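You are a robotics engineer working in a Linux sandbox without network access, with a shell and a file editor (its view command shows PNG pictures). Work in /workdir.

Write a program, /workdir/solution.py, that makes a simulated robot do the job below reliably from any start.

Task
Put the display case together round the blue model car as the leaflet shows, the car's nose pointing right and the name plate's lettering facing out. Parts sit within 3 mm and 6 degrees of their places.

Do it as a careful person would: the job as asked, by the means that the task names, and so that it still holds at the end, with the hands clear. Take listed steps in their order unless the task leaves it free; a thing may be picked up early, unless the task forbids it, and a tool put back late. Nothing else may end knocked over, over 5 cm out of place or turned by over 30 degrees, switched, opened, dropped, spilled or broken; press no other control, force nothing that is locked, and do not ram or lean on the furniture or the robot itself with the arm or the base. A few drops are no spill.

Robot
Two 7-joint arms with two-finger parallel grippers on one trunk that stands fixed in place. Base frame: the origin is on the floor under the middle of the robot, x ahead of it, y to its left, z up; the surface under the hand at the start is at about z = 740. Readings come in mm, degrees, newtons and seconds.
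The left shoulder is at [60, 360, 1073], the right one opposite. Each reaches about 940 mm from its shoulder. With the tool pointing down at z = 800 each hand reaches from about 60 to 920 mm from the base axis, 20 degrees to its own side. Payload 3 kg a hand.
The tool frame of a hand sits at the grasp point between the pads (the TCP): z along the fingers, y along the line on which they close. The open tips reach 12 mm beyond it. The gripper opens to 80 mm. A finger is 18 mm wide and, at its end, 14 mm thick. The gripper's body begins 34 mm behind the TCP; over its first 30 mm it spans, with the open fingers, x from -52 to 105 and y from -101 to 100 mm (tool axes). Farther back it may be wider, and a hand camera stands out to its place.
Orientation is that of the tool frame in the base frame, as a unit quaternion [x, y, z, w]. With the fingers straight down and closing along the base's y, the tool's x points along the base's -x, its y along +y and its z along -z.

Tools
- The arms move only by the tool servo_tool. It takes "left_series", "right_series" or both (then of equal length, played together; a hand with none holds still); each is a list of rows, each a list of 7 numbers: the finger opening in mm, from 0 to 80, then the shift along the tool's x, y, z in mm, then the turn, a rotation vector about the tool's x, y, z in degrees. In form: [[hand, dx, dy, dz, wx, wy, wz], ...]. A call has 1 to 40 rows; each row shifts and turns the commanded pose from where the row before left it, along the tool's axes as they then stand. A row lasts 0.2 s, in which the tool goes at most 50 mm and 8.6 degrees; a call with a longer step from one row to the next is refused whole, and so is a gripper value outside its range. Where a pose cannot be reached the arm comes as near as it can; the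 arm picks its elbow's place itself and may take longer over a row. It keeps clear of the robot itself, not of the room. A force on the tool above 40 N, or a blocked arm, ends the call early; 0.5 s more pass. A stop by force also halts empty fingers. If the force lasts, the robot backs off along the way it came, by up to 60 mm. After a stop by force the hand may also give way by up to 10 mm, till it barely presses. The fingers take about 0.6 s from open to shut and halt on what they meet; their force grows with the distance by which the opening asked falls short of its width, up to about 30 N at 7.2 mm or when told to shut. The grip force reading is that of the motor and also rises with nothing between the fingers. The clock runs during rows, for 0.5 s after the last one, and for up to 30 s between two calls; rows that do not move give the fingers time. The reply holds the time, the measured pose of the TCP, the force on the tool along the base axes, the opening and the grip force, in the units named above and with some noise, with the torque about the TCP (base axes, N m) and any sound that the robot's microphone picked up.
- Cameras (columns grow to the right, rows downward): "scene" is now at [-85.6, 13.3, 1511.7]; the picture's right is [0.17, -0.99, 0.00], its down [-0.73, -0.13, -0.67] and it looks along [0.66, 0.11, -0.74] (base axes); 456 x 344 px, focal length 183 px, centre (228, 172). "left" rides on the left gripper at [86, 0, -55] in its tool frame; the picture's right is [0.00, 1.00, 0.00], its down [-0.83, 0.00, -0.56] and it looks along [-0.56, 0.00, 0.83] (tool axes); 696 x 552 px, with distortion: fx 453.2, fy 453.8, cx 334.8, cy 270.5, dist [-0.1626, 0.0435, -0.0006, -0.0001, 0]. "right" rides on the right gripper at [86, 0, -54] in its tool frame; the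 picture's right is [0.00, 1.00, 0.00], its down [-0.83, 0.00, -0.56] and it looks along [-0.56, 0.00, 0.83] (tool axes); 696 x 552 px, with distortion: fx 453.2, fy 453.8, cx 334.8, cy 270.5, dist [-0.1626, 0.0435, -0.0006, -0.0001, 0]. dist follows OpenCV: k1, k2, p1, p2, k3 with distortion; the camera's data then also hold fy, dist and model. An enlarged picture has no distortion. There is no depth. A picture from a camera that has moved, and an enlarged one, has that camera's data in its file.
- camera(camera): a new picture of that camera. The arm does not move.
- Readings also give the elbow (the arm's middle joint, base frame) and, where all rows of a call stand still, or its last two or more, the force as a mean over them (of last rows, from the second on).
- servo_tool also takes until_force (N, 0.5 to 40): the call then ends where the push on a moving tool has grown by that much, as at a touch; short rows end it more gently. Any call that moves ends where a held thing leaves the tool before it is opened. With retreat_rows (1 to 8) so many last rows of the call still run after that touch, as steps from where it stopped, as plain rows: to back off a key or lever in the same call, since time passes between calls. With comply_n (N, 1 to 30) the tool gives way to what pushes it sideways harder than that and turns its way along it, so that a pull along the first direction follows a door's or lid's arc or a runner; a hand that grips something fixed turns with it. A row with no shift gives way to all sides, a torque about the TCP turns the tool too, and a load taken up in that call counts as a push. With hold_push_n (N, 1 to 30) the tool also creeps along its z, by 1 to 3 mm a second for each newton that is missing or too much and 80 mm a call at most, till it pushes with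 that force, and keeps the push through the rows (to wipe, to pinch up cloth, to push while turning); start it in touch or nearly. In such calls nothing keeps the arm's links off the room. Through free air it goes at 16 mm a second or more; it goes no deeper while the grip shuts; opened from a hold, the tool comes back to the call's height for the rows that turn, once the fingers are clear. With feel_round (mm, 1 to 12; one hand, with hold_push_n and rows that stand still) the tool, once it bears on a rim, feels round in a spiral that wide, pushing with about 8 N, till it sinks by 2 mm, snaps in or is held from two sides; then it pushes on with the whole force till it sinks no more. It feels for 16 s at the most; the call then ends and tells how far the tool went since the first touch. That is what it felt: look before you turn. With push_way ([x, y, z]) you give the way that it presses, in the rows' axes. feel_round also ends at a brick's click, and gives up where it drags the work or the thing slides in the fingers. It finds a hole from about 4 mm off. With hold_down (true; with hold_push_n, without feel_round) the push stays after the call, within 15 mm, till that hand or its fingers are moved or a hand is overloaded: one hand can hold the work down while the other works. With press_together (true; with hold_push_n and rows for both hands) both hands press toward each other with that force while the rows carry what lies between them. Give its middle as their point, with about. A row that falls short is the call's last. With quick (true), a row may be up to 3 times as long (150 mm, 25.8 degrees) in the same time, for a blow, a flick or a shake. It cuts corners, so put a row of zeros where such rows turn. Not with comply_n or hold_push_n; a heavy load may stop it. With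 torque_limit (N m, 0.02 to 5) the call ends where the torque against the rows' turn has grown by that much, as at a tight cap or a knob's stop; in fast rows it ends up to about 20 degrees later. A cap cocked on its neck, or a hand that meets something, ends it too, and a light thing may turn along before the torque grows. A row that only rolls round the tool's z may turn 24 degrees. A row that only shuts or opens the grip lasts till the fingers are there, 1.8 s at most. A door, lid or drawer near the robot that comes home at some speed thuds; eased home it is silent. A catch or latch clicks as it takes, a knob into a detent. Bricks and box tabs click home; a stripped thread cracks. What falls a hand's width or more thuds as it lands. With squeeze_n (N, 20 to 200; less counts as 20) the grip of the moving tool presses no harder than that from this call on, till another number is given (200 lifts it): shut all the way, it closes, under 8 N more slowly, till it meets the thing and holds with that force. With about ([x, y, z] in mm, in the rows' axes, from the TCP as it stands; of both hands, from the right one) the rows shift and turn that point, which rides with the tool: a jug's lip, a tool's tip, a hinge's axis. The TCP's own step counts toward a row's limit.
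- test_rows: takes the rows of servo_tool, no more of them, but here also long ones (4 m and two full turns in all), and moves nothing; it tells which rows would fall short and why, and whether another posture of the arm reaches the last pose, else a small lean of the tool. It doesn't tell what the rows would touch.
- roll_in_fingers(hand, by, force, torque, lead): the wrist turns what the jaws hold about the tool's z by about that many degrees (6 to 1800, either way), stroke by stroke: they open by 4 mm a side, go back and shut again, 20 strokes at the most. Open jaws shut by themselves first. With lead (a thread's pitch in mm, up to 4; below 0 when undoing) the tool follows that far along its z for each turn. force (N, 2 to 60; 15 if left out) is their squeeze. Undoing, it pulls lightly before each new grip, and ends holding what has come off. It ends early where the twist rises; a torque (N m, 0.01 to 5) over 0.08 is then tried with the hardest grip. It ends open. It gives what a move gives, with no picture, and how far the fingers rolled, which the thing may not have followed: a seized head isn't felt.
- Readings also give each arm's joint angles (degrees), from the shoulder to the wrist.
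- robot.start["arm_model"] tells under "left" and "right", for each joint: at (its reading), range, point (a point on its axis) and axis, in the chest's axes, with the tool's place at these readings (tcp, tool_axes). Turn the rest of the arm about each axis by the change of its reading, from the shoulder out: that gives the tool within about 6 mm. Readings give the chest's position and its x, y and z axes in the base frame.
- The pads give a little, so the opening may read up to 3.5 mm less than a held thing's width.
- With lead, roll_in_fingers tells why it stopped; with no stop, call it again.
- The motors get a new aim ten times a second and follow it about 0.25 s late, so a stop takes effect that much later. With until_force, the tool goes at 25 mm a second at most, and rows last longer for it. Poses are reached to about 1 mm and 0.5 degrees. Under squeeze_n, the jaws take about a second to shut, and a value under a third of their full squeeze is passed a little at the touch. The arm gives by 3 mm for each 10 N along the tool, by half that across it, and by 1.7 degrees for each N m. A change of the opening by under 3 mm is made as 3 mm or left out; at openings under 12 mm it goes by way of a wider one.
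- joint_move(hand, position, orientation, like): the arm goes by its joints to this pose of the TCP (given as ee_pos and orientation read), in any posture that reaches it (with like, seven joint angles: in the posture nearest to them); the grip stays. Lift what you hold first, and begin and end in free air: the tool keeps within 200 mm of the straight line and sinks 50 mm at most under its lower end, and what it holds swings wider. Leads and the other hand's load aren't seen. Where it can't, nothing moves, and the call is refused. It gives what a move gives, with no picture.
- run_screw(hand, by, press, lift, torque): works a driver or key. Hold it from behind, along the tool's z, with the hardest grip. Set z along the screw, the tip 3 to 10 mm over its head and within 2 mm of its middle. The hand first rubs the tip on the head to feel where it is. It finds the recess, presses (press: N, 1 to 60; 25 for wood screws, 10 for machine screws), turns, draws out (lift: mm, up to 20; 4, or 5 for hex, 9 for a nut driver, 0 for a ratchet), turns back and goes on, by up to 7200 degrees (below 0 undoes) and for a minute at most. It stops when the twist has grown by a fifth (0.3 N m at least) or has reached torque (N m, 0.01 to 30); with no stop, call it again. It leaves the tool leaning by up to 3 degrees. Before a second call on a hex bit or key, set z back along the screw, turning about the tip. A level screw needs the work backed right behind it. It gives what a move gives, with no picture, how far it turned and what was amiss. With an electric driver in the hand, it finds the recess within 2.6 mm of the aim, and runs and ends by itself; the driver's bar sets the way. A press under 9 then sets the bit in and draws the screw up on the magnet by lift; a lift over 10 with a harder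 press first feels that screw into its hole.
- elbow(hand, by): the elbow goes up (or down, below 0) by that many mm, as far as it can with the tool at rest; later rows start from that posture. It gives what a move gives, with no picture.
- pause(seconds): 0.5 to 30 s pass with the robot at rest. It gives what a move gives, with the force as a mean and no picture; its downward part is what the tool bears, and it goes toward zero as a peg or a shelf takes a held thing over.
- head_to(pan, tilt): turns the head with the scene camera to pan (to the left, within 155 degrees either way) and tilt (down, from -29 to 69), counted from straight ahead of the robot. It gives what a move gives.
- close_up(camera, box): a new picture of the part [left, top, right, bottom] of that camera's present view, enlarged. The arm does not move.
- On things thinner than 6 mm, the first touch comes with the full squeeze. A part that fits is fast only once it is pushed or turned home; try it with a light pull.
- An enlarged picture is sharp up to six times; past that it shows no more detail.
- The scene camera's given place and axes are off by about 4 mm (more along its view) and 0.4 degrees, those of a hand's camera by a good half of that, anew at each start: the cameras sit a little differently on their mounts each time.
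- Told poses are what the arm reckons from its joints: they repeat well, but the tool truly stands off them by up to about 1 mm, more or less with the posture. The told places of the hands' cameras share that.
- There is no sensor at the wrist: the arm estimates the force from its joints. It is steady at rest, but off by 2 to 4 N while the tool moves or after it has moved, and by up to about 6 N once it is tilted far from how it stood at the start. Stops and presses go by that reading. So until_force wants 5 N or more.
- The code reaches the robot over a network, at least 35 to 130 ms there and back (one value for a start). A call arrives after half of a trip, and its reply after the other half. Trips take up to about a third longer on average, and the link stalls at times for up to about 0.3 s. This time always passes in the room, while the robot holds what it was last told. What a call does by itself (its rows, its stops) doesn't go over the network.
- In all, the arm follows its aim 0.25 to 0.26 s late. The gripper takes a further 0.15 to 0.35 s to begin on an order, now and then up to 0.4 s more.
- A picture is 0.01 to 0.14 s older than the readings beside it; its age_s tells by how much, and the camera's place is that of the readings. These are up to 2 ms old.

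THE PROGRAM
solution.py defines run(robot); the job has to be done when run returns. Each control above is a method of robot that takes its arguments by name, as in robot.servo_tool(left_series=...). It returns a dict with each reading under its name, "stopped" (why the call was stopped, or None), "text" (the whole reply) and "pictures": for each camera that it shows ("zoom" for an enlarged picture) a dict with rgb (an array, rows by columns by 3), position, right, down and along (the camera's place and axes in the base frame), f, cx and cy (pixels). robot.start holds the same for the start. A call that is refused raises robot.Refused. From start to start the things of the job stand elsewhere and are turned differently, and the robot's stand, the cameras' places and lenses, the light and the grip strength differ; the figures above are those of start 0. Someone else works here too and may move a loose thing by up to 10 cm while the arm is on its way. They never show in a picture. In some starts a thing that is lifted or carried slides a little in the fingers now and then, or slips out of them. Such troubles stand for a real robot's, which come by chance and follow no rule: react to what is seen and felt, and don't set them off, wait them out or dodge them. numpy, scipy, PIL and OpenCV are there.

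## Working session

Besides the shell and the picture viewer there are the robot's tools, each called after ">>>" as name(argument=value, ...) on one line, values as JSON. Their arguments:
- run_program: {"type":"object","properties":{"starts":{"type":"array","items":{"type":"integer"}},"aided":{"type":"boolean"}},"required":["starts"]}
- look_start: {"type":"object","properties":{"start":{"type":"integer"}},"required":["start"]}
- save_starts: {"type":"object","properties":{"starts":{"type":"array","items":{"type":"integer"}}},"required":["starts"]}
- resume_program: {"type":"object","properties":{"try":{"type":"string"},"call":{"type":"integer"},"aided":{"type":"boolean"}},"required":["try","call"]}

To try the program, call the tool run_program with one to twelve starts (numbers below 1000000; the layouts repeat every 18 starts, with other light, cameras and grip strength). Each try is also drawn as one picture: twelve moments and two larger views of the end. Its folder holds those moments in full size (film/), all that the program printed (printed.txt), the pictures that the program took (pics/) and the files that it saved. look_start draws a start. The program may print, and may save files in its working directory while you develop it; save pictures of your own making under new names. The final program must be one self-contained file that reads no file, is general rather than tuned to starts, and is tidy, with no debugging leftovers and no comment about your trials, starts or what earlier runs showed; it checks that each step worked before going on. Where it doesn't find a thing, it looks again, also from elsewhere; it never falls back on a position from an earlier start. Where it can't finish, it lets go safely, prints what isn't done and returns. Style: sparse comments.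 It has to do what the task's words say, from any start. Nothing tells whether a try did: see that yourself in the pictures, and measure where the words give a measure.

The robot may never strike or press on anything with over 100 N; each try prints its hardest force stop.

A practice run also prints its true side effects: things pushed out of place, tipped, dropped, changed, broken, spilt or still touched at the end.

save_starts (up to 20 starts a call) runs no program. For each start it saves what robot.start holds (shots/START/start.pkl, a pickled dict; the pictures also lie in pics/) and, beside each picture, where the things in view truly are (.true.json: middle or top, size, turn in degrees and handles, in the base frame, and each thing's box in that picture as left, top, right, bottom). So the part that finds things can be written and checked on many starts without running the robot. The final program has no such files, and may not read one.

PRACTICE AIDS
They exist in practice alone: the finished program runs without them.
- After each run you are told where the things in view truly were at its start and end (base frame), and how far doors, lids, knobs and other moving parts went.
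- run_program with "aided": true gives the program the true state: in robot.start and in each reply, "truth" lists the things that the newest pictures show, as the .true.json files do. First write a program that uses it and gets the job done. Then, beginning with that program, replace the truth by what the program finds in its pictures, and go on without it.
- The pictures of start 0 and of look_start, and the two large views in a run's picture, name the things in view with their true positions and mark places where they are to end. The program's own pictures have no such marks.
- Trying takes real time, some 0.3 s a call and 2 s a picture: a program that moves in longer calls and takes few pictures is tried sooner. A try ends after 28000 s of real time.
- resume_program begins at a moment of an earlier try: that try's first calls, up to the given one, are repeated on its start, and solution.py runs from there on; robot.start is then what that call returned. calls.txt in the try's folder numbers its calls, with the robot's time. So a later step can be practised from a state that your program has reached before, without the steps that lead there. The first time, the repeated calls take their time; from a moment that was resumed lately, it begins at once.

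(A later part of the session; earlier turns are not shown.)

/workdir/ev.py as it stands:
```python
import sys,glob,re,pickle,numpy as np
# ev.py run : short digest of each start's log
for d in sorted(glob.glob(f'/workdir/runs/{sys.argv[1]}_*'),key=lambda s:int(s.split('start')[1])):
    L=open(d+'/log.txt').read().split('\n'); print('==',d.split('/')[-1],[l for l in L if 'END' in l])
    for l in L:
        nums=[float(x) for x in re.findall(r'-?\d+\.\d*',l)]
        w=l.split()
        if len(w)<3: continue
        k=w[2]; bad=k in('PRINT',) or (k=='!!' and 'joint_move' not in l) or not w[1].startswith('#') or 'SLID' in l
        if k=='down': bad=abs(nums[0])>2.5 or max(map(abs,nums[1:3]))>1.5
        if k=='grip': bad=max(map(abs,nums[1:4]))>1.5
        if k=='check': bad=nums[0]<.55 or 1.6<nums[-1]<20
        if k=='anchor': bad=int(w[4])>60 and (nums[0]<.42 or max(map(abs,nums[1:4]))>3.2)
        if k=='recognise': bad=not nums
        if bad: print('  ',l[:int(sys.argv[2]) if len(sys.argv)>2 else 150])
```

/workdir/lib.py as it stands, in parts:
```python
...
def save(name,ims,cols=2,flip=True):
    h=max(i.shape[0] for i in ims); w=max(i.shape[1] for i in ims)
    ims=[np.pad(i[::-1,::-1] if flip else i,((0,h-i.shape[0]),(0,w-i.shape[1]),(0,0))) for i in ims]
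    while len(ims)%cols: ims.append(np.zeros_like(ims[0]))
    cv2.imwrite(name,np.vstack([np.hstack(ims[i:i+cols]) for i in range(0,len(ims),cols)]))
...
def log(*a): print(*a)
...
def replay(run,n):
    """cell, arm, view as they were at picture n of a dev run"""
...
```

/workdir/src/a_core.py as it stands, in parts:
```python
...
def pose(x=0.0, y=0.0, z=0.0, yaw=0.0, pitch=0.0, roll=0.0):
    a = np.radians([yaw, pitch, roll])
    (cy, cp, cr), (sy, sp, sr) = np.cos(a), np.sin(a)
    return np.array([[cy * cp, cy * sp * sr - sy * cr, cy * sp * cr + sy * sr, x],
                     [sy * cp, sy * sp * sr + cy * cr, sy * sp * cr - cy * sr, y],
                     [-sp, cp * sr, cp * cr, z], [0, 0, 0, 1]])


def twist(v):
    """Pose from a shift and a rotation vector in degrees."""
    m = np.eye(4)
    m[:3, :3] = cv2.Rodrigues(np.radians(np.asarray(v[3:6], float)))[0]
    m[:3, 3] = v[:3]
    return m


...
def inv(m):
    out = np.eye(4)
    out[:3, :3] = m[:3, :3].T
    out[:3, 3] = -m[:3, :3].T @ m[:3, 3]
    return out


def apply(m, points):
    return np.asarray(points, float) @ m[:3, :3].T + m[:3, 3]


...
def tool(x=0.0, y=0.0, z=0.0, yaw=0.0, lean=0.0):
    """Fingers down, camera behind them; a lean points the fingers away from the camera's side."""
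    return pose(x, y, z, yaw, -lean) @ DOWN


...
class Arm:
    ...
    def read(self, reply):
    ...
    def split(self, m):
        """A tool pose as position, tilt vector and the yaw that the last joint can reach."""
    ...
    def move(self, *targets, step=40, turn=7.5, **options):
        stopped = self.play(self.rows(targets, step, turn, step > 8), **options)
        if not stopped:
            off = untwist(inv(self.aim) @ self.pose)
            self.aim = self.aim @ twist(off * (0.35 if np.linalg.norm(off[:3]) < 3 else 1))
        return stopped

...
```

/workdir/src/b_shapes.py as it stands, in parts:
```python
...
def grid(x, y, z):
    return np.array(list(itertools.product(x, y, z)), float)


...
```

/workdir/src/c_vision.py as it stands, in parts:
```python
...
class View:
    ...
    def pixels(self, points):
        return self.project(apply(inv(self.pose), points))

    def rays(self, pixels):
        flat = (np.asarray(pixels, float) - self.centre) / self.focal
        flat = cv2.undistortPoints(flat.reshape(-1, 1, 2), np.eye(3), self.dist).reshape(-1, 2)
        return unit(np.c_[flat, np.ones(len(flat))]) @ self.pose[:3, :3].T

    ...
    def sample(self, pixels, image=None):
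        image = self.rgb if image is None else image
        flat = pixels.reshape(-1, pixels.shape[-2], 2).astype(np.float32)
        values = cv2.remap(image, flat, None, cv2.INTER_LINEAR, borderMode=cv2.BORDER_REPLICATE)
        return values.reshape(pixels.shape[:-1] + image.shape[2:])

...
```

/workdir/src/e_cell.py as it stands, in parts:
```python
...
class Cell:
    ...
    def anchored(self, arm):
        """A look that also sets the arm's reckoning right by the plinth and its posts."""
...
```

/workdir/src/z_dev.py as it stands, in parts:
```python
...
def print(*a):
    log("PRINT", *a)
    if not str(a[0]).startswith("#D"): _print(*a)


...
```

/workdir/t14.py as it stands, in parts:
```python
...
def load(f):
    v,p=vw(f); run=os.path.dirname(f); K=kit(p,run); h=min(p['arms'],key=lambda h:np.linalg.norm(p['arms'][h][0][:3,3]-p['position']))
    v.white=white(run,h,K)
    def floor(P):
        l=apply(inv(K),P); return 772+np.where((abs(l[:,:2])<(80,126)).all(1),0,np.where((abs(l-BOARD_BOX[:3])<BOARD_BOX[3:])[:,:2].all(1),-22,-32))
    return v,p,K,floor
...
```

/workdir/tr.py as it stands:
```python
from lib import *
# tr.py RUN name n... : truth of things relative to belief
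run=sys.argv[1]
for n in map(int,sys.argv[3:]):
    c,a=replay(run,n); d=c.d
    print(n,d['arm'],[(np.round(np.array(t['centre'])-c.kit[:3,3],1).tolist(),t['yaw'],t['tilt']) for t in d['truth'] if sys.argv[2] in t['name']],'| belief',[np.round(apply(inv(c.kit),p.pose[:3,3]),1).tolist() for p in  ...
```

>>> run_program(starts=[4,7,9,16,1,6], aided=true)

```text
start 4: the program ran to its end; ended at 469 s after 338 calls; force stops 0; side effects: none; picture: runs/029_start4/film.png
truly, at the start (base frame, mm): slotted corner post middle [765.0, 55.0, 793.0], turned -90.0 degrees; slotted corner post middle [765.0, 5.0, 793.0], turned -90.0 degrees; slotted corner post middle [765.0, -45.0, 793.0], turned -90.0 degrees; slotted corner post middle [765.0, -95.0, 793.0], turned -90.0 degrees; blue model car middle [648.0, -385.0, 769.0], turned -86.0 degrees; long clear pane middle [640.0, -210.0, 784.0], turned 0.0 degrees; long clear pane middle [640.0, -250.0, 784.0], turned 0.0 degrees; short clear pane middle [752.0, 150.0, 784.0], turned 0.0 degrees; short clear pane middle [752.0, 110.0, 784.0], turned 0.0 degrees; clear case lid middle [572.0, 316.0, 764.0], turned 165.0 degrees; name plate middle [553.0, 143.0, 759.0], turned -19.0 degrees; case plinth middle [607.0, -35.0, 765.0], turned -90.0 degrees; display case project board middle [660.0, -45.0, 754.0], turned -90.0 degrees
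truly, at the end (base frame, mm): slotted corner post middle [687.0, 64.0, 797.0], turned -3.0 degrees; slotted corner post middle [579.0, 69.0, 797.0], turned 177.0 degrees; slotted corner post middle [569.0, -150.0, 797.0], turned -93.0 degrees; slotted corner post middle [677.0, -155.0, 797.0], turned 177.0 degrees; blue model car middle [627.0, -42.0, 796.0], turned -93.0 degrees; long clear pane middle [687.0, 224.0, 784.0], turned -180.0 degrees; long clear pane middle [574.0, -41.0, 806.0], turned 87.0 degrees; short clear pane middle [755.0, 150.0, 784.0], turned 0.0 degrees; short clear pane middle [622.0, -153.0, 806.0], turned -3.0 degrees; clear case lid middle [572.0, 316.0, 764.0], turned 165.0 degrees; name plate middle [548.0, 166.0, 759.0], turned -90.0 degrees
the short pane slipped from the fingers
the short pane did not go home
the short pane did not go home
the short pane did not go home
the short pane did not go home
the short pane did not go home
the short pane did not go home
Stopped: the short pane could not be brought to its place
the left arm fell short
the short pane cannot be set down as it is held
the short pane cannot be set down as it is held
the short pane cannot be set down as it is held
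Not done: short pane, lid, name plate

start 7: the program ran to its end; ended at 523 s after 338 calls; force stops 0; side effects: none; picture: runs/029_start7/film.png
truly, at the start (base frame, mm): slotted corner post middle [615.0, 205.0, 793.0], turned -90.0 degrees; slotted corner post middle [615.0, 155.0, 793.0], turned -90.0 degrees; slotted corner post middle [615.0, 105.0, 793.0], turned -90.0 degrees; slotted corner post middle [615.0, 55.0, 793.0], turned -90.0 degrees; blue model car middle [471.0, -256.0, 769.0], turned 47.0 degrees; long clear pane middle [490.0, -60.0, 784.0], turned 0.0 degrees; long clear pane middle [490.0, -100.0, 784.0], turned 0.0 degrees; short clear pane middle [602.0, 300.0, 784.0], turned 0.0 degrees; short clear pane middle [602.0, 260.0, 784.0], turned 0.0 degrees; clear case lid middle [486.0, 481.0, 765.0], turned 144.0 degrees; name plate middle [440.0, 283.0, 759.0], turned 0.0 degrees; case plinth middle [457.0, 115.0, 765.0], turned -90.0 degrees; display case project board middle [510.0, 105.0, 754.0], turned -90.0 degrees; display case leaflet middle [826.0, 168.0, 873.0], turned -101.0 degrees
truly, at the end (base frame, mm): slotted corner post middle [413.0, 225.0, 797.0], turned 0.0 degrees; slotted corner post middle [413.0, 5.0, 797.0], turned -90.0 degrees; slotted corner post middle [521.0, 5.0, 797.0], turned -90.0 degrees; blue model car middle [468.0, 115.0, 796.0], turned -90.0 degrees; long clear pane middle [522.0, 116.0, 806.0], turned 90.0 degrees; long clear pane middle [413.0, 116.0, 806.0], turned 90.0 degrees; short clear pane middle [468.0, 226.0, 806.0], turned 0.0 degrees; short clear pane middle [467.0, 5.0, 806.0], turned 0.0 degrees; clear case lid middle [468.0, 115.0, 849.0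], turned 90.0 degrees; name plate middle [389.0, 115.0, 781.0], turned -90.0 degrees
the long pane did not go home
The display case is complete.

start 9: the program ran to its end; ended at 484 s after 322 calls; force stops 0; side effects: none; picture: runs/029_start9/film.png
truly, at the start (base frame, mm): slotted corner post middle [615.0, 105.0, 793.0], turned -90.0 degrees; slotted corner post middle [615.0, 55.0, 793.0], turned -90.0 degrees; slotted corner post middle [615.0, 5.0, 793.0], turned -90.0 degrees; slotted corner post middle [615.0, -45.0, 793.0], turned -90.0 degrees; blue model car middle [462.0, -364.0, 769.0], turned 114.0 degrees; long clear pane middle [490.0, -160.0, 784.0], turned 0.0 degrees; long clear pane middle [490.0, -200.0, 784.0], turned 0.0 degrees; short clear pane middle [602.0, 200.0, 784.0], turned 0.0 degrees; short clear pane middle [602.0, 160.0, 784.0], turned 0.0 degrees; clear case lid middle [460.0, 349.0, 764.0], turned 5.0 degrees; name plate middle [393.0, 193.0, 759.0], turned -142.0 degrees; display case leaflet middle [816.0, 142.0, 873.0], turned -83.0 degrees; case plinth middle [457.0, 15.0, 765.0], turned -90.0 degrees; display case project board middle [510.0, 5.0, 754.0], turned -90.0 degrees
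truly, at the end (base frame, mm): slotted corner post middle [521.0, 125.0, 797.0], turned 0.0 degrees; slotted corner post middle [413.0, 125.0, 797.0], turned 0.0 degrees; slotted corner post middle [413.0, -95.0, 797.0], turned -90.0 degrees; slotted corner post middle [521.0, -95.0, 797.0], turned -180.0 degrees; blue model car middle [468.0, 16.0, 796.0], turned -90.0 degrees; long clear pane middle [521.0, 15.0, 806.0], turned 90.0 degrees; long clear pane middle [413.0, 15.0, 806.0], turned 90.0 degrees; short clear pane middle [467.0, 125.0, 806.0], turned 0.0 degrees; short clear pane middle [468.0, -95.0, 806.0], turned 0.0 degrees; clear case lid middle [468.0, 16.0, 849.0], turned 90.0 degrees; name plate middle [389.0, 15.0, 781.0], turned -90.0 degrees; folded blue t-shirt middle [610.0, 703.0, 771.0], turned -89.0 degrees; folded blue t-shirt middle [613.0, 707.0, 750.0], turned -91.0 degrees
the long pane did not go home
The display case is complete.

start 16: the program ran to its end; ended at 480 s after 313 calls; force stops 0; side effects: none; picture: runs/029_start16/film.png
truly, at the start (base frame, mm): slotted corner post middle [665.0, 205.0, 793.0], turned -90.0 degrees; slotted corner post middle [665.0, 155.0, 793.0], turned -90.0 degrees; slotted corner post middle [665.0, 105.0, 793.0], turned -90.0 degrees; slotted corner post middle [665.0, 55.0, 793.0], turned -90.0 degrees; blue model car middle [606.0, -237.0, 769.0], turned -95.0 degrees; long clear pane middle [540.0, -60.0, 784.0], turned 0.0 degrees; long clear pane middle [540.0, -100.0, 784.0], turned 0.0 degrees; short clear pane middle [652.0, 300.0, 784.0], turned 0.0 degrees; short clear pane middle [652.0, 260.0, 784.0], turned 0.0 degrees; clear case lid middle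 [450.0, 438.0, 765.0], turned -10.0 degrees; name plate middle [383.0, 224.0, 746.0], turned 85.0 degrees; case plinth middle [507.0, 115.0, 765.0], turned -90.0 degrees; display case project board middle [560.0, 105.0, 754.0], turned -90.0 degrees; display case leaflet middle [867.0, 197.0, 873.0], turned -87.0 degrees
truly, at the end (base frame, mm): slotted corner post middle [571.0, 225.0, 797.0], turned 0.0 degrees; slotted corner post middle [463.0, 225.0, 797.0], turned 0.0 degrees; slotted corner post middle [463.0, 5.0, 797.0], turned -90.0 degrees; slotted corner post middle [571.0, 5.0, 797.0], turned -90.0 degrees; blue model car middle [517.0, 114.0, 796.0], turned -90.0 degrees; long clear pane middle [571.0, 115.0, 806.0], turned -90.0 degrees; long clear pane middle [463.0, 114.0, 806.0], turned 90.0 degrees; short clear pane middle [518.0, 225.0, 806.0], turned 0.0 degrees; short clear pane middle [517.0, 5.0, 806.0], turned 0.0 degrees; clear case lid middle [518.0, 114.0, 849.0], turned -90.0 degrees; name plate middle [439.0, 115.0, 781.0], turned -90.0 degrees; folded blue t-shirt middle [660.0, 803.0, 771.0], turned -89.0 degrees; folded blue t-shirt middle [663.0, 807.0, 750.0], turned -91.0 degrees
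The display case is complete.

start 1: the program ran to its end; ended at 436 s after 305 calls; force stops 0; side effects: none; picture: runs/029_start1/film.png
truly, at the start (base frame, mm): slotted corner post middle [615.0, 205.0, 793.0], turned -90.0 degrees; slotted corner post middle [615.0, 155.0, 793.0], turned -90.0 degrees; slotted corner post middle [615.0, 105.0, 793.0], turned -90.0 degrees; slotted corner post middle [615.0, 55.0, 793.0], turned -90.0 degrees; blue model car middle [534.0, -262.0, 769.0], turned -133.0 degrees; long clear pane middle [490.0, -60.0, 784.0], turned 0.0 degrees; long clear pane middle [490.0, -100.0, 784.0], turned 0.0 degrees; short clear pane middle [602.0, 300.0, 784.0], turned 0.0 degrees; short clear pane middle [602.0, 260.0, 784.0], turned 0.0 degrees; clear case lid middle [569.0, 452.0, 766.0], turned 110.0 degrees; name plate middle [500.0, 285.0, 759.0], turned -2.0 degrees; case plinth middle [457.0, 115.0, 765.0], turned -90.0 degrees; display case project board middle [510.0, 105.0, 754.0], turned -90.0 degrees
truly, at the end (base frame, mm): slotted corner post middle [521.0, 225.0, 797.0], turned 0.0 degrees; slotted corner post middle [413.0, 225.0, 797.0], turned -1.0 degrees; slotted corner post middle [413.0, 5.0, 797.0], turned -90.0 degrees; slotted corner post middle [521.0, 5.0, 797.0], turned -90.0 degrees; blue model car middle [467.0, 115.0, 796.0], turned -90.0 degrees; long clear pane middle [521.0, 115.0, 806.0], turned 90.0 degrees; long clear pane middle [413.0, 115.0, 806.0], turned 90.0 degrees; short clear pane middle [467.0, 225.0, 806.0], turned 0.0 degrees; short clear pane middle [467.0, 5.0, 806.0], turned 0.0 degrees; clear case lid middle [467.0, 115.0, 849.0], turned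 90.0 degrees; name plate middle [389.0, 115.0, 781.0], turned -90.0 degrees; folded blue t-shirt middle [610.0, 803.0, 771.0], turned -89.0 degrees; folded blue t-shirt middle [613.0, 807.0, 750.0], turned -91.0 degrees
The display case is complete.

start 6: the program ran to its end; ended at 130 s after 99 calls; force stops 0; side effects: none; picture: runs/029_start6/film.png
truly, at the start (base frame, mm): slotted corner post middle [665.0, 105.0, 793.0], turned -90.0 degrees; slotted corner post middle [665.0, 55.0, 793.0], turned -90.0 degrees; slotted corner post middle [665.0, 5.0, 793.0], turned -90.0 degrees; slotted corner post middle [665.0, -45.0, 793.0], turned -90.0 degrees; blue model car middle [541.0, -285.0, 774.0], turned 0.0 degrees; long clear pane middle [540.0, -160.0, 784.0], turned 0.0 degrees; long clear pane middle [540.0, -200.0, 784.0], turned 0.0 degrees; short clear pane middle [652.0, 200.0, 784.0], turned 0.0 degrees; short clear pane middle [652.0, 160.0, 784.0], turned 0.0 degrees; clear case lid middle [627.0, 343.0, 765.0], turned 13.0 degrees; name plate middle [472.0, 202.0, 759.0], turned 178.0 degrees; display case leaflet middle [857.0, -35.0, 873.0], turned -88.0 degrees; display case project board middle [560.0, 5.0, 754.0], turned -90.0 degrees; case plinth middle [507.0, 15.0, 765.0], turned -90.0 degrees
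truly, at the end (base frame, mm): slotted corner post middle [665.0, 105.0, 793.0], turned -90.0 degrees; slotted corner post middle [665.0, 55.0, 793.0], turned -90.0 degrees; slotted corner post middle [665.0, 5.0, 793.0], turned -90.0 degrees; slotted corner post middle [665.0, -45.0, 793.0], turned -90.0 degrees; blue model car middle [541.0, -285.0, 774.0], turned 0.0 degrees; long clear pane middle [540.0, -160.0, 784.0], turned 0.0 degrees; long clear pane middle [540.0, -200.0, 784.0], turned 0.0 degrees; short clear pane middle [652.0, 200.0, 784.0], turned 0.0 degrees; short clear pane middle [652.0, 160.0, 784.0], turned 0.0 degrees; clear case lid middle [627.0, 343.0, 765.0], turned 13.0 degrees; name plate middle [472.0, 202.0, 759.0], turned 178.0 degrees; folded blue t-shirt middle [660.0, 703.0, 771.0], turned -89.0 degrees; folded blue t-shirt middle [663.0, 707.0, 750.0], turned -91.0 degrees
Stopped: the lid was not found
Not done: corner post, corner post, corner post, corner post, car, long pane, long pane, short pane, short pane, lid, name plate
```

```bash
cd /workdir && python3 ev.py 029 170 | head -70
```

```text
== 029_start1 [' 436 #71 END elbow -370.90 cpu 38.43']
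    139 #25 inspect corner post 112 [0.73] [-0.03 0.21 14.63 0.07 0.41 -0.04] [0. 0. 0.] SLID
    143 #27 inspect corner post 236 [0.71 0.52] [ 0.25 0.52 14.71 0.12 1.13 0.06] [-0.05 0. 0.13] SLID
    207 #39 inspect car 297 [0.76 0.61] [-0.99 0.09 0.45 0.02 -3.05 0.14] [-0.51 -0.75 0.86] SLID
    436 #71 PRINT The display case is complete.
== 029_start4 [' 469 #76 END elbow -407.90 cpu 42.58']
    356 #58 !! servo_tool left stopped in row 6 (left hand): the held thing left the tool; the commanded pose is now the measured one [] [751.7 149.5 947.6] [22.9 33.9 -6.6 
    356 #58 PRINT the short pane slipped from the fingers
    383 #63 anchor left 309 0.21 [-0.29 0.69 1.52 0.11 -0. -0.27] [0.29 0.19 0.53]
    383 #64 anchor right 398 0.23 [ 0.89 -1.46 1.48 -0.27 0.03 0.05] [0.55 0.84 0.98]
    383 #64 inspect short pane 158 [0.8 0.53] [-0.66 -0.06 1.67 -0.11 6.2 -0.18] [0.26 0.44 1.19] SLID
    386 #65 anchor left 247 0.18 [ 0.43 -0.69 0.32 -0.1 -0.04 -0.16] [0.37 0.2 0.83]
    386 #66 anchor right 431 0.26 [ 0.88 0.03 1.88 -0.23 -0.01 -0.05] [0.52 0.74 0.96]
    390 #66 down True 66.80 [ 0.04 0.05 66.8 -0.23 0.2 0.07] [0.5 0.2 0.9]
    391 #66 PRINT the short pane did not go home
    393 #67 anchor left 285 0.18 [ 0.02 0.17 1.15 0.37 0.01 -0.3 ] [0.36 0.22 1.07]
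    393 #68 anchor right 463 0.26 [ 1.04 0.03 1.97 -0.27 0.06 -0.08] [0.53 0.75 0.97]
    398 #68 down True 66.90 [ 0.5 0.02 66.9 0.32 -0.04 0.12] [-0.1 0.3 0. ]
    399 #68 PRINT the short pane did not go home
    401 #69 anchor left 267 0.21 [-1.15 -0.41 -0.7 -0.07 0.04 0.41] [0.32 0.22 0.78]
    401 #70 anchor right 429 0.26 [ 1.69 -0.24 2.09 -0.27 0.14 -0.15] [0.53 0.74 0.96]
    405 #70 down True 66.73 [ 0.75 -1.02 66.73 -0.41 0.4 -0.32] [0.7 0.3 0.1]
    407 #70 PRINT the short pane did not go home
    409 #71 anchor left 351 0.30 [ 2.84 -4.2 1.25 0.3 0.18 0.3 ] [0.34 0.17 0.61]
    409 #72 anchor right 463 0.28 [ 1.1 -0.69 2.37 -0.3 0.03 -0.05] [0.51 0.73 0.95]
    413 #72 down True 66.90 [ 1.16 1.15 66.9 0.19 -0.05 0.12] [-1.2 0.4 -0.3]
    415 #72 PRINT the short pane did not go home
    416 #73 anchor left 299 0.21 [ 2.5 -4.07 1.09 0.28 0.14 0.4 ] [0.36 0.25 0.62]
    416 #74 anchor right 454 0.28 [ 1.23 -0.43 2.27 -0.26 0.08 -0.09] [0.52 0.74 0.95]
    421 #74 down True 66.72 [-1.35 -0.93 66.72 -0.05 -0.04 0.09] [-1.1 0.8 0.5]
    423 #74 PRINT the short pane did not go home
    424 #75 anchor left 229 0.22 [ 0.05 -0.26 2.29 0.4 0.14 -0.39] [0.37 0.23 0.81]
    424 #76 anchor right 398 0.23 [ 0.85 -1.65 1.49 -0.25 0.03 0.02] [0.56 0.84 0.98]
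    429 #76 down True 66.19 [ 1.46 -1.06 66.19 -0.12 -0.06 -0.32] [-0.4 -0.6 0.4]
    430 #76 PRINT the short pane did not go home
    430 #76 PRINT Stopped: the short pane could not be brought to its place
    434 #76 PRINT short left [753. 149.8 871. -0.45 -14.36 -0. 0.12] [752.02 150.84 854.62 -0.19 -13.49 -0. -0.04] [21.9 39. -5.3 96.9 -1.3 30.4 19.4]
    442 #76 PRINT short left [754.3 149.6 868.9 -0.09 -14.25 -0. 0.23] [752.02 150.84 854.62 -0.19 -13.49 -0. -0.04] [20.7 39.5 -4. 96.1 -3.4 31. 20.9]
    446 #76 PRINT the left arm fell short
    446 #76 PRINT the short pane cannot be set down as it is held
    446 #76 PRINT the short pane cannot be set down as it is held
    446 #76 PRINT the short pane cannot be set down as it is held
    469 #76 PRINT Not done: short pane, lid, name plate
== 029_start6 [' 130 #30 END elbow -404.90 cpu 25.98']
     20 #5 recognise lid
     24 #6 recognise lid
     26 #7 recognise lid
     28 #8 recognise lid
     32 #9 recognise lid
     35 #10 recognise lid
     39 #11 recognise lid
     42 #12 recognise lid
     45 #13 recognise lid
     48 #14 recognise lid
     51 #15 recognise lid
     54 #16 recognise lid
     59 #17 recognise lid
     64 #18 recognise lid
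     69 #19 recognise lid
     74 #20 recognise lid
     79 #21 recognise lid
     83 #22 recognise lid
     87 #23 recognise lid
     92 #24 recognise lid
     96 #25 recognise lid
    101 #26 recognise lid
    110 #27 recognise lid
    115 #28 recognise lid
    120 #29 recognise lid
    124 #30 recognise lid
```

View /workdir/runs/029_start4/film.png

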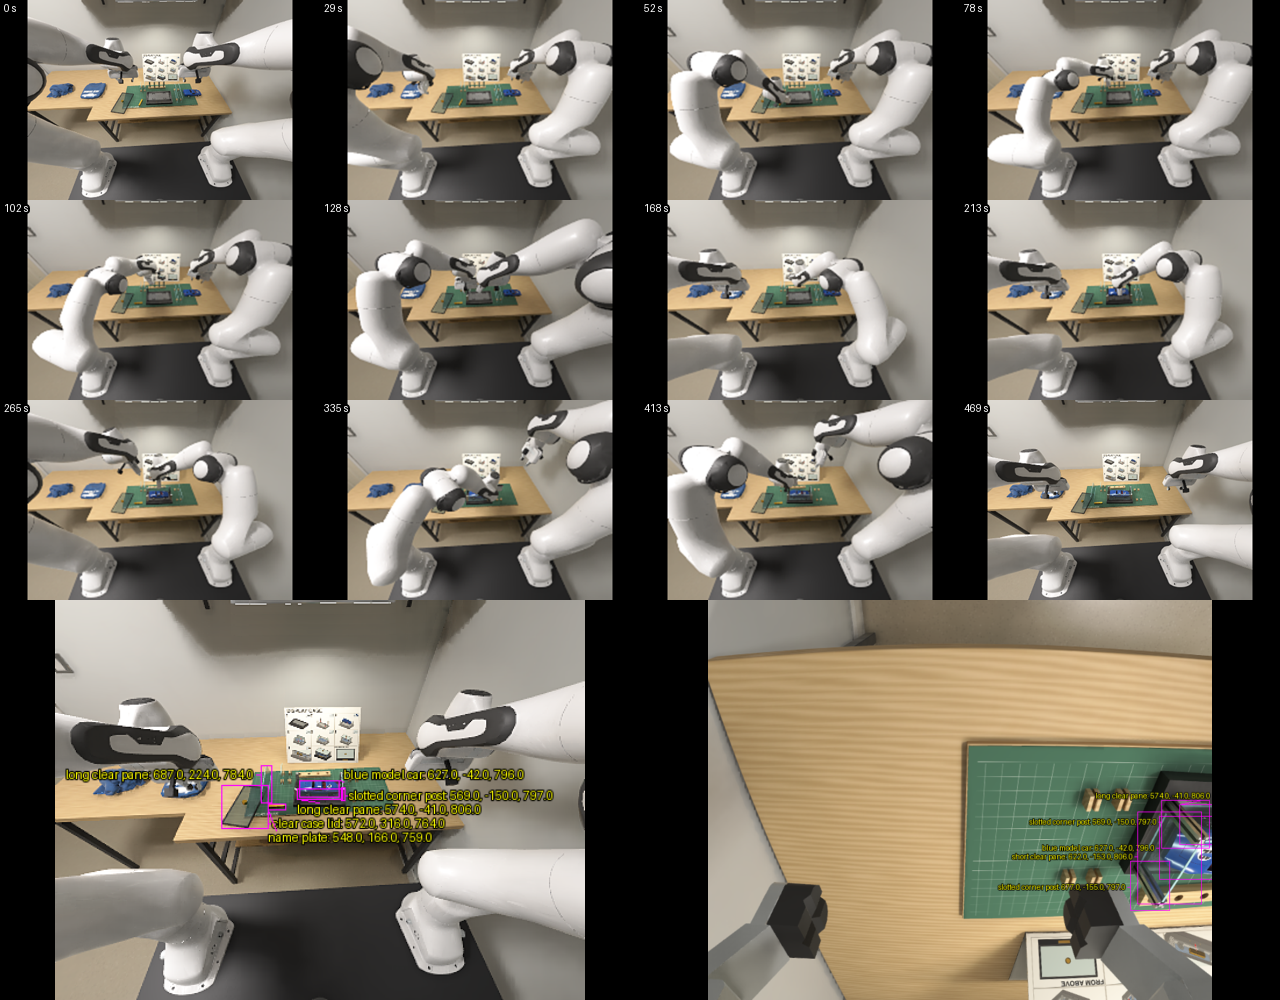

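```bash
cd /workdir && sed -n '/#52 /,/#63 /p' runs/029_start4/log.txt | cut -c1-200; python3 tr.py 029_start4 "long" 53 56 57 59 60 61 63| cut -c1-200;  python3 tr.py 029_start4 "short" 57 58 59 60 61 62| cut -c1-200; python3 tr.py 029_start4 plinth 56 57 58 59 60 61 63 | cut -c1-200
```

```text
 310 #52 anchor left 111 0.75 [ 1.01 -0.46 -0.64 0.01 -0.27 0.12] [0.31 0.6 0.45]
 310 #52 pick short pane left 86 [0.63] [ 0.33 0.08 0.14 0.07 0.09 -0.04]
 312 #53 pick short pane left 166 [0.61 0.67] [ 0.22 0.05 -0.63 0.03 0.18 -0. ]
 316 #53 grip 3.00 [-0.4 -0.19 -0.63 -0.05 0.33 0.2 ]
 326 #54 anchor left 153 0.72 [-0.01 0. -0.16 0.14 -0.08 0.01] [0.52 0.26 0.39]
 326 #55 anchor right 527 0.55 [-1.69 -0.87 0.2 0.12 0.11 0.13] [0.27 0.64 0.64]
 326 #55 inspect short pane 178 [0.63 0.62] [ 0.54 0.1 0.38 -0.23 0.27 -0.13] [-0.56 0.27 0.6 ] 
 328 #55 hover [0.32 0.84 0.32]
 329 #55 hover [0.32 0.34 0.35]
 335 #55 down True -0.17 [ 1.12 -0.2 -0.17 -0.07 0.2 -0.07] [1.2 0.3 2.8]
 340 #56 anchor left 247 0.64 [-0.21 0.02 0.42 -0.09 -0.12 -0.04] [0.27 0.13 0.22]
 340 #56 check 52 0.95 [ 0. -0.36 -0.6 0.13 -0.1 0.09] 0.70
 340 #56 plan short pane left 0.50 0.27 [751.87 150.64 806.18 0.02 -8. 0. 0.14]
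 348 #57 anchor left 29 0.66 [ 0.59 0.01 0.31 0. -0.03 0.05] [0.48 0.84 1.21]
 348 #57 pick short pane left 68 [0.73] [ 0.45 -0.72 -0.87 0.06 -0.05 -0.03]
 349 #58 pick short pane left 144 [0.72 0.71] [ 0.1 0.11 0.08 0.06 -0.07 0.02]
 353 #58 grip 3.00 [-0.32 0.02 -0.48 -0.2 -0.23 0.18]
 356 #58 !! servo_tool left stopped in row 6 (left hand): the held thing left the tool; the commanded pose is now the measured one [] [751.7 149.5 947.6] [22.9 33.9 -6.6 90.8 1.2 47.5 17. ]
 356 #58 PRINT the short pane slipped from the fingers
 358 #59 anchor left 260 0.71 [ 1.46 0.19 -1.08 0.12 -0.02 -0.08] [0.26 0.27 0.48]
 358 #59 recognise short pane ([0.76] 0.90 0.06 0.04) [146.96 185.18 12.04 -0. -0. 0.15]
 363 #60 anchor left 240 0.70 [ 0.89 -1.03 -0.44 -0.06 -0.12 0.07] [0.26 0.59 0.39]
 363 #60 recognise short pane ([0.95 0.93] 0.86 0.06 -2.94) [63.63 54.8 34.16 -0. -0. 90.35]
 363 #60 plan short pane left 1.44 0.00 [670.8 20.25 828.34 -0. -0. -0. -89.52]
 366 #61 anchor left 488 0.61 [ 0.53 -0.62 -0.46 -0.14 -0.2 0.04] [0.06 0.09 0.22]
 366 #61 pick short pane left 58 [0.9] [ 0.04 0.04 -0.31 -0. 0. -0.09]
 368 #62 pick short pane left 116 [0.91 0.87] [-0.04 0.04 -0.52 -0.01 -0. 0.02]
 372 #62 grip 2.70 [-0.14 0.07 0.07 -0.04 0.24 0.13]
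 383 #63 anchor left 309 0.21 [-0.29 0.69 1.52 0.11 -0. -0.27] [0.29 0.19 0.53]
53 left [([63.7, -0.3, 33.8], 90.0, 0), ([-44.3, 0.7, 33.8], 90.0, 0)] | belief []
56 left [([63.7, -0.3, 33.8], 90.0, 0), ([-44.3, 0.7, 33.8], 90.0, 0)] | belief []
57 left [([63.7, -0.3, 33.8], 90.0, 0), ([-44.3, 0.7, 33.8], 90.0, 0)] | belief []
59 left [([63.7, -0.3, 33.8], 90.0, 0), ([-44.3, 0.7, 33.8], 90.0, 0)] | belief []
60 left [([63.7, -0.3, 33.8], 90.0, 0), ([-44.3, 0.7, 33.8], 90.0, 0)] | belief []
61 left [([63.7, -0.3, 33.8], 90.0, 0), ([-44.3, 0.7, 33.8], 90.0, 0)] | belief []
63 left [([61.7, 110.7, 128.8], -180.0, 5), ([-34.3, -5.3, 33.8], 87.0, 0)] | belief []
57 left [([144.7, 184.7, 11.8], 0.0, 0), ([9.7, -111.3, 33.8], 0.0, 0)] | belief [[145.0, 185.0, 12.0]]
58 left [([144.7, 184.7, 11.8], 0.0, 0), ([9.7, -111.3, 33.8], 0.0, 0)] | belief [[145.5, 184.3, 11.1]]
59 left [([146.7, 184.7, 11.8], 0.0, 0), ([9.7, -111.3, 33.8], 0.0, 0)] | belief []
60 left [([146.7, 184.7, 11.8], 0.0, 0), ([9.7, -111.3, 33.8], 0.0, 0)] | belief []
61 left [([146.7, 184.7, 11.8], 0.0, 0), ([9.7, -111.3, 33.8], 0.0, 0)] | belief [[63.6, 54.8, 34.2]]
62 left [([146.7, 184.7, 11.8], 0.0, 0), ([9.7, -111.3, 33.8], 0.0, 0)] | belief [[63.7, 54.8, 33.9]]
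56 left [([-0.3, -0.3, -7.2], -90.0, 0)] | belief []
57 left [([-0.3, -0.3, -7.2], -90.0, 0)] | belief []
58 left [([-0.3, -0.3, -7.2], -90.0, 0)] | belief []
59 left [([-0.3, -0.3, -7.2], -90.0, 0)] | belief []
60 left [([-0.3, -0.3, -7.2], -90.0, 0)] | belief []
61 left [([-0.3, -0.3, -7.2], -90.0, 0)] | belief []
63 left [([10.7, -8.3, -7.2], -93.0, 0)] | belief []
```

```bash
cd /workdir && python3 ev.py 029 170 | sed -n '/start7/,$p' | grep -v "recognise lid"; sed -n '/#7 rec/,/#11 /p' runs/026_start3/log.txt | grep -v anchor | cut -c1-160; python3 tr.py 026_start3 plate 7 8 9 10 11 | cut -c1-160; for s in 7 9; do grep -B9 -A1 "did not go home" runs/029_start$s/log.txt | cut -c1-150; done
```

```text
== 029_start7 [' 523 #75 END elbow -366.20 cpu 44.58']
    335 #51 down True 44.43 [-1. -0.41 44.43 -0.22 -0.59 0.04] [-0.1 -0.2 -0.1]
    337 #51 PRINT the long pane did not go home
    346 #53 inspect long pane 108 [0.67 0.5 ] [ -1.06 -0.03 -0.08 -0.08 -14.06 0.02] [0.02 0.33 0.22] SLID
    425 #65 anchor right 414 0.53 [ 0.6 3.39 0.3 -0.05 0.18 -0.1 ] [0.5 0.62 0.91]
    477 #71 anchor left 403 0.41 [-0.37 -0.06 -0.25 -0.03 0.1 -0.06] [0.11 0.1 0.12]
    523 #75 PRINT The display case is complete.
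== 029_start9 [' 484 #76 END elbow -455.90 cpu 36.75']
    205 #34 grip 75.80 [ 0.43 0.05 -2.74 -0.16 0.14 -0.07]
    218 #36 inspect car 307 [0.81 0.67] [ 2.36 0.55 2.89 0.24 -0.02 -0.6 ] [ 0.28 0.72 -0.01] SLID
    254 #42 anchor right 271 0.61 [-2.84 2.32 -3.66 0.03 -0.18 -0.18] [0.14 0.51 0.37]
    254 #43 inspect long pane 87 [0.77 0.77] [-0.07 1.08 6.06 -0.03 -0.31 0.06] [-0.12 0.01 -0.18] SLID
    256 #44 anchor right 244 0.61 [ 2.2 -3.79 2.69 -0.2 0.05 0.15] [0.11 0.39 0.33]
    256 #45 inspect long pane 85 [0.82 0.77] [ 0.51 -0.44 -5.01 0.15 -0.13 -0.12] [ 0.17 -0.17 0.37] SLID
    304 #52 down True 30.97 [ 0.24 -0.43 30.97 -0.1 0.78 0.08] [-0.2 1.6 0.8]
    307 #52 PRINT the long pane did not go home
    318 #54 inspect long pane 109 [0.74 0.67] [ 0.73 0.25 -1.21 0.08 19.39 -0.03] [ 0.09 -0.08 0.36] SLID
    484 #76 PRINT The display case is complete.
== 029_start16 [' 480 #68 END elbow -379.10 cpu 32.42']
     73 #11 inspect name plate 98 [0.9] [ 3.36 0.62 0.77 -0.31 0.02 -0.53] [0. 0. 0.] SLID
     76 #12 inspect name plate 99 [0.9] [ 2.62 0.93 1.75 -0.55 -0.05 -0.69] [0. 0. 0.] SLID
    480 #68 PRINT The display case is complete.
  28 #7 recognise name plate ([0.92] 1.00 0.06 -0.03) [ -16.74 167.5 -13.03 0.11 -180. 0. ]
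  35 #8 recognise name plate ([0.92 0.91] 0.88 0.06 0.23) [ -17.05 167.79 -12.76 -0.12 -180. -0.01]
  35 #8 evidence [ 0.05 -1.95 -0.05 1.95]
  35 #8 plan name plate left 1.28 1.00 [589.59 183.55 763.98 0. 0. 0. -0.06]
  43 #9 pick name plate left 118 [0.35] [ 0.87 -4.24 0.02 0.18 0. 0.08]
  44 #9 PRINT the name plate is not where it was
  53 #10 recognise name plate ([0.9] 1.00 0.06 -0.01) [ 27.69 208.13 -13.01 179.28 15.98 0. ]
7 left [([-16.7, 167.2, -12.7], 0.0, 0)] | belief []
8 left [([-16.7, 167.2, -12.7], 0.0, 0)] | belief []
9 left [([27.3, 208.2, -12.7], 10.0, 0)] | belief [[-17.0, 167.8, -12.8]]
10 left [([27.3, 208.2, -12.7], 10.0, 0)] | belief []
11 left [([27.3, 208.2, -12.7], 10.0, 0)] | belief []
 312 #49 pick long pane right 114 [0.81 0.68] [ 0.03 -0.16 -0.21 0.03 -0.04 -0. ]
 316 #49 grip 3.00 [ 0.6 0.21 0.14 0.14 -0.08 0.18]
 323 #49 follow left 14 -724.12 5.96 1 [-16.5 -19.7 -9.9 147.3 -4.2 52.3 -23.5]
 324 #49 !! joint_move left None [] [ 430.6 544.9 1021. ] [ -6.3 -20.7 -19.9 147.2 -8.7 52.7 -20. ]
 328 #50 anchor right 271 0.56 [0.59 3.04 0.32 0.04 0.15 0.12] [0.11 0.44 0.29]
 328 #51 anchor left 664 0.49 [-0.74 -0.76 -0.6 0.01 -0.11 -0.04] [0.49 0.38 0.68]
 328 #51 inspect long pane 102 [0.47 0.5 ] [-0.11 -0.31 -0.65 -0.01 -0.06 -0.13] [0.07 0.04 0.24] 
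 331 #51 hover [0.68 0.23 0.43]
 335 #51 down True 44.43 [-1. -0.41 44.43 -0.22 -0.59 0.04] [-0.1 -0.2 -0.1]
 337 #51 PRINT the long pane did not go home
 346 #52 anchor right 270 0.63 [ 0.38 2.68 0.25 0.1 -0.09 0.02] [0.1 0.4 0.28]
 284 #50 grip 3.00 [-0.43 -0.4 0.26 0.08 0.05 -0.1 ]
 291 #50 follow left 14 -870.57 6.12 4 [ -1.8 -26.3 -11.2 153. -6. 52.9 -8.4]
 292 #50 !! joint_move left None [] [ 431.1 446. 1020.7] [ 16.5 -29.3 -29.4 152.4 -17. 54.8 0.2]
 294 #50 !! joint_move left None [] [ 431.6 445.7 1020.8] [ 34. -36.3 -45.9 151.4 -29.7 59.2 10.4]
 298 #51 anchor right 260 0.64 [-0.5 -1.89 -0.38 -0.15 -0.15 0.1 ] [0.11 0.4 0.28]
 298 #52 anchor left 662 0.63 [ 0.81 -0.73 -0.82 0.01 -0.05 0.02] [0.45 0.34 0.61]
 298 #52 inspect long pane 102 [0.69 0.72] [ 0.17 0.46 0.38 0.17 0.36 -0.01] [ 0.07 -0.06 0.15] 
 300 #52 hover [0.54 0.61 0.15]
 304 #52 down True 30.97 [ 0.24 -0.43 30.97 -0.1 0.78 0.08] [-0.2 1.6 0.8]
 307 #52 PRINT the long pane did not go home
 307 #52 follow left 14 -879.36 5.48 2 [ 51. -46.4 30. 142.7 2.3 73.9 73.3]
```

```bash
cd /workdir && cat > t28.py <<'E'
from lib import *
# truth minus belief of the held part at the pictures that follow an inspect
import re
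for d in sorted(glob.glob(f'runs/{sys.argv[1]}_*')):
    L=open(d+'/log.txt').read().split('\n')
    for i,l in enumerate(L):
        if ' inspect '+sys.argv[2] in l:
            n=int(re.search(r'#(\d+)',l).group(1)); c,a=replay(d[5:],n); arm=a
            if not a.load: c0,arm=replay(d[5:],n-1)
            else: c0=c
            T=[t for t in c.d['truth'] if {'long pane':'long clear','short pane':'short clear'}.get(sys.argv[2],sys.argv[2]) in t['name']]
            pl=[t for t in c.d['truth'] if 'plinth' in t['name']]
            v=[float(x) for x in re.findall(r'-?\d+\.\d*',l.split(']',1)[1])]
            anc=[x for x in L[i-2:i] if 'anchor '+arm.name in x][-1]; av=np.array([float(x) for x in re.findall(r'-?\d+\.\d*',anc)])
            view=c0.anchored(arm); bel=pose(*v[6:9])@arm.pose@twist(v[:6])@arm.held
            t=min(T,key=lambda t:np.linalg.norm(np.array(t['centre'])-bel[:3,3]))
            true=np.array(t['centre'])-(np.array([*pl[0]['centre'][:2],772]) if pl else c.kit[:3,3])
            nxt=[x for x in L[i:i+8] if ' down ' in x]
            print('@',d[9:],n,arm.name[0],'true-bel',true-apply(inv(c.kit),bel[:3,3]),t['yaw'],t['tilt'],nxt[0].split()[4] if nxt else '')
E
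python3 t28.py 029 "long pane" | grep @
```

```text
@ start1 46 r true-bel [ 42.91  -0.48 -68.61] 0.0 0 -0.04
@ start1 51 l true-bel [ -80.61 -146.16  -38.86] -90.0 0 -0.51
@ start16 43 l true-bel [ 0.32 -0.01  0.59] -90.0 1 -0.30
@ start16 48 r true-bel [-0.42 -1.33  0.55] 90.0 0 -0.65
@ start4 45 r true-bel [ 0.28 -0.04  0.26] 90.0 0 -0.07
@ start4 50 r true-bel [-0.35  0.13  0.38] 90.0 0 -0.68
@ start7 46 r true-bel [ 0.38  2.02 -0.71] 90.0 0 0.41
@ start7 51 r true-bel [ 0.51  3.77 -0.73] 90.0 0 44.43
@ start7 53 r true-bel [0.38 1.58 0.46] 90.0 13 -0.23
@ start7 55 r true-bel [-0.14  1.07  0.15] 90.0 1 -0.23
@ start9 43 r true-bel [-2.12  2.35  2.71] 90.0 0 
@ start9 45 r true-bel [-0.07 -1.02  0.37] 90.0 0 -0.18
@ start9 47 r true-bel [ 0.13 -0.09  0.87] 90.0 1 -0.18
@ start9 52 r true-bel [ 0.22 -2.36  0.83] 90.0 0 30.97
@ start9 54 r true-bel [-0.28 -1.35 -0.07] 90.0 19 0.98
@ start9 56 r true-bel [-0.08 -1.06  0.12] 90.0 0 0.98
```

```bash
cd /workdir && cat sh.py; python3 sh.py 029_start7 1.15 2 50 51 > /dev/null
```

```text
from lib import *
# sh.py run scale cols n n n ...   (overlay of the world model after anchoring; env RAW=1: none)
run,sc,cols=sys.argv[1],float(sys.argv[2]),int(sys.argv[3]); ims=[]
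for n in sys.argv[4:]:
    c,arm=replay(run,int(n)); v=c.anchored(arm) if not os.environ.get('RAW') else c.look(arm)
    if arm.load: arm.load.pose=arm.pose@arm.held
    im=draw(v,[] if os.environ.get('RAW') else [c.plinth]+[p for p in c.parts if p.pose is not None],sc,gain=1.2)
    ims.append(label(im,n))
save('/workdir/tmp/m.png',ims,cols,False)
```

View /workdir/tmp/m.png

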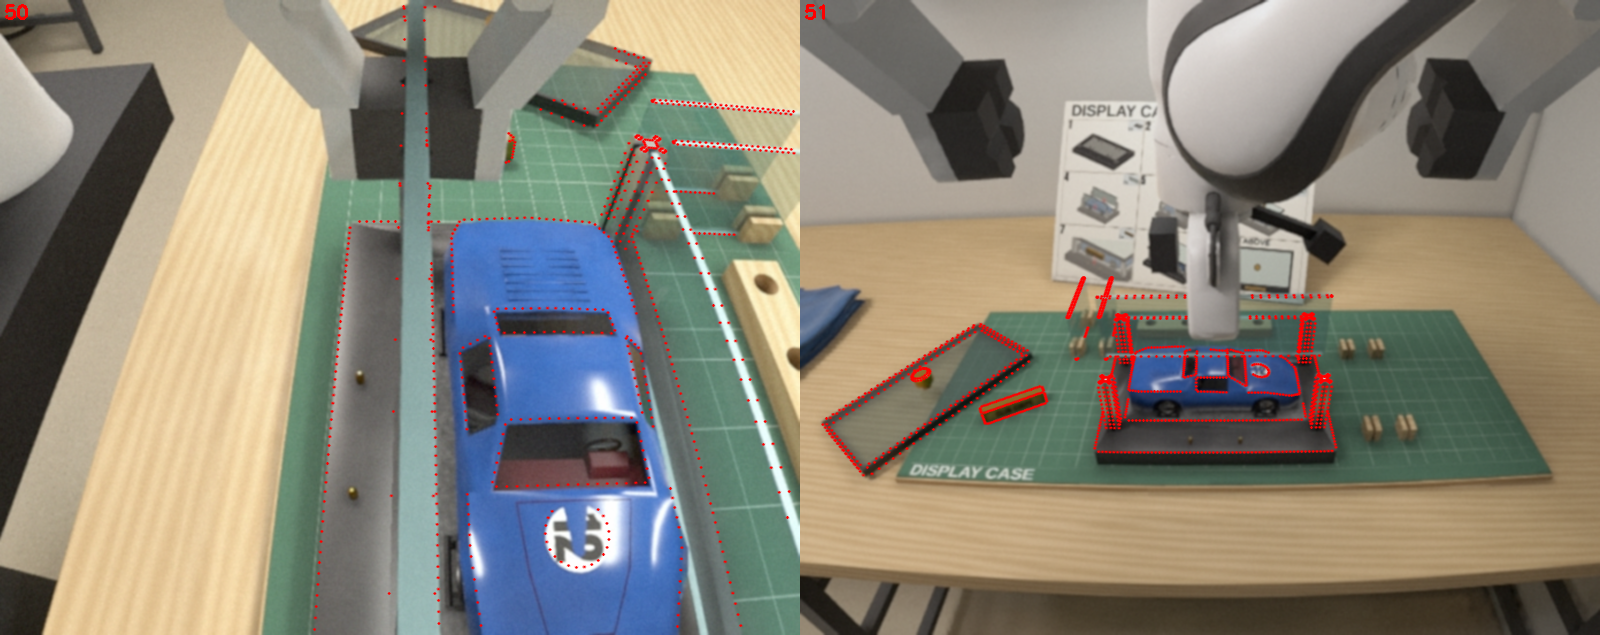

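```bash
cd /workdir && cat > e.py <<'E'
import pickle
def run(robot):
    l, r = Arm(robot, "left"), Arm(robot, "right")
    l.other, r.other = r, l
    r.move(tool(420, -20, 900, 0, 10))
    out=[robot.camera(camera="right")["pictures"]["right"]]
    for box in ([100,100,274,238],[400,300,500,500],[250,200,450,260]):
        rep=robot.close_up(camera="right", box=box); out.append(rep["pictures"]["zoom"])
    pickle.dump((out,rep["text"]),open("out.pkl","wb"))
E
cat src/a_core.py src/b_shapes.py e.py > solution.py
```

```text
(no output)
```

>>> run_program(starts=[9], aided=true)

```text
start 9: the program ran to its end; ended at 3 s after 5 calls; force stops 0; side effects: none; picture: runs/030_start9/film.png
truly, at the start (base frame, mm): slotted corner post middle [615.0, 105.0, 793.0], turned -90.0 degrees; slotted corner post middle [615.0, 55.0, 793.0], turned -90.0 degrees; slotted corner post middle [615.0, 5.0, 793.0], turned -90.0 degrees; slotted corner post middle [615.0, -45.0, 793.0], turned -90.0 degrees; blue model car middle [462.0, -364.0, 769.0], turned 114.0 degrees; long clear pane middle [490.0, -160.0, 784.0], turned 0.0 degrees; long clear pane middle [490.0, -200.0, 784.0], turned 0.0 degrees; short clear pane middle [602.0, 200.0, 784.0], turned 0.0 degrees; short clear pane middle [602.0, 160.0, 784.0], turned 0.0 degrees; clear case lid middle [460.0, 349.0, 764.0], turned 5.0 degrees; name plate middle [393.0, 193.0, 759.0], turned -142.0 degrees; display case leaflet middle [816.0, 142.0, 873.0], turned -83.0 degrees; case plinth middle [457.0, 15.0, 765.0], turned -90.0 degrees; display case project board middle [510.0, 5.0, 754.0], turned -90.0 degrees
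truly, at the end (base frame, mm): slotted corner post middle [615.0, 105.0, 793.0], turned -90.0 degrees; slotted corner post middle [615.0, 55.0, 793.0], turned -90.0 degrees; slotted corner post middle [615.0, 5.0, 793.0], turned -90.0 degrees; slotted corner post middle [615.0, -45.0, 793.0], turned -90.0 degrees; blue model car middle [462.0, -364.0, 769.0], turned 114.0 degrees; long clear pane middle [490.0, -160.0, 784.0], turned 0.0 degrees; long clear pane middle [490.0, -200.0, 784.0], turned 0.0 degrees; short clear pane middle [602.0, 200.0, 784.0], turned 0.0 degrees; short clear pane middle [602.0, 160.0, 784.0], turned 0.0 degrees; clear case lid middle [460.0, 349.0, 764.0], turned 5.0 degrees; name plate middle [393.0, 193.0, 759.0], turned -142.0 degrees; case plinth middle [457.0, 15.0, 765.0], turned -90.0 degrees; display case project board middle [510.0, 5.0, 754.0], turned -90.0 degrees; display case leaflet middle [816.0, 142.0, 873.0], turned -83.0 degrees
```

```bash
cd /workdir && python3 - <<'E'
from lib import *
out,t=pickle.load(open('runs/030_start9/out.pkl','rb')); print(t[:400])
for p in out: print({k:(np.round(v,3).tolist() if k not in('rgb','model') and v is not None else getattr(v,'shape',v)) for k,v in p.items()})
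main=View(out[0]); ims=[]
for p in out[1:]:
    z=View(p); w,h=z.size; px=grid(np.arange(w),np.arange(h),(0,))[:,:2]; P=z.pose[:3,3]+300*z.rays(px)
    re=main.sample(main.pixels(P).reshape(w,h,2)).transpose(1,0,2)
    g=lambda a:np.float32(a.mean(2)); print('shift',cv2.phaseCorrelate(g(re),cv2.GaussianBlur(g(z.rgb),(0,0),2),cv2.createHanningWindow((w,h),cv2.CV_32F)))
    ims+=[np.uint8(re[...,::-1]),np.uint8(z.rgb[...,::-1])]
save('tmp/m.png',[cv2.resize(i,None,fx=.6,fy=.6) for i in ims[:4]],4)
E
```

```text
3.44 times; it has an f, cx and cy of its own
{'position': [327.0, -20.8, 940.5], 'right': [-0.004, 1.0, 0.003], 'down': [0.718, 0.0, 0.696], 'along': [0.696, 0.005, -0.718], 'f': 453.2, 'cx': 334.8, 'cy': 270.5, 'fy': 453.8, 'dist': [-0.163, 0.044, -0.001, -0.0, 0.0], 'model': 'radial', 'age_s': 0.02, 'rgb': (552, 696, 3)}
{'position': [327.1, -20.9, 940.5], 'right': [-0.004, 1.0, 0.004], 'down': [0.718, 0.0, 0.696], 'along': [0.696, 0.005, -0.718], 'f': 1657.2, 'cx': 919.2, 'cy': 667.2, 'age_s': 0.037, 'rgb': (549, 696, 3)}
{'position': [327.1, -21.0, 940.5], 'right': [-0.004, 1.0, 0.004], 'down': [0.718, -0.0, 0.696], 'along': [0.696, 0.005, -0.718], 'f': 1154.3, 'cx': 39.6, 'cy': -75.4, 'age_s': 0.034, 'rgb': (549, 696, 3)}
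{'position': [327.2, -21.1, 940.6], 'right': [-0.004, 1.0, 0.004], 'down': [0.718, -0.0, 0.696], 'along': [0.696, 0.005, -0.718], 'f': 1557.5, 'cx': 294.3, 'cy': 415.3, 'age_s': 0.018, 'rgb': (549, 696, 3)}
shift ((0.09085656444324286, -0.1754607609597656), 0.3340900715486503)
shift ((-0.1429948537556811, -0.09809763725979792), 0.7708684479748761)
shift ((0.02007790078215521, 0.00287622053110681), 0.49045563450566043)
```

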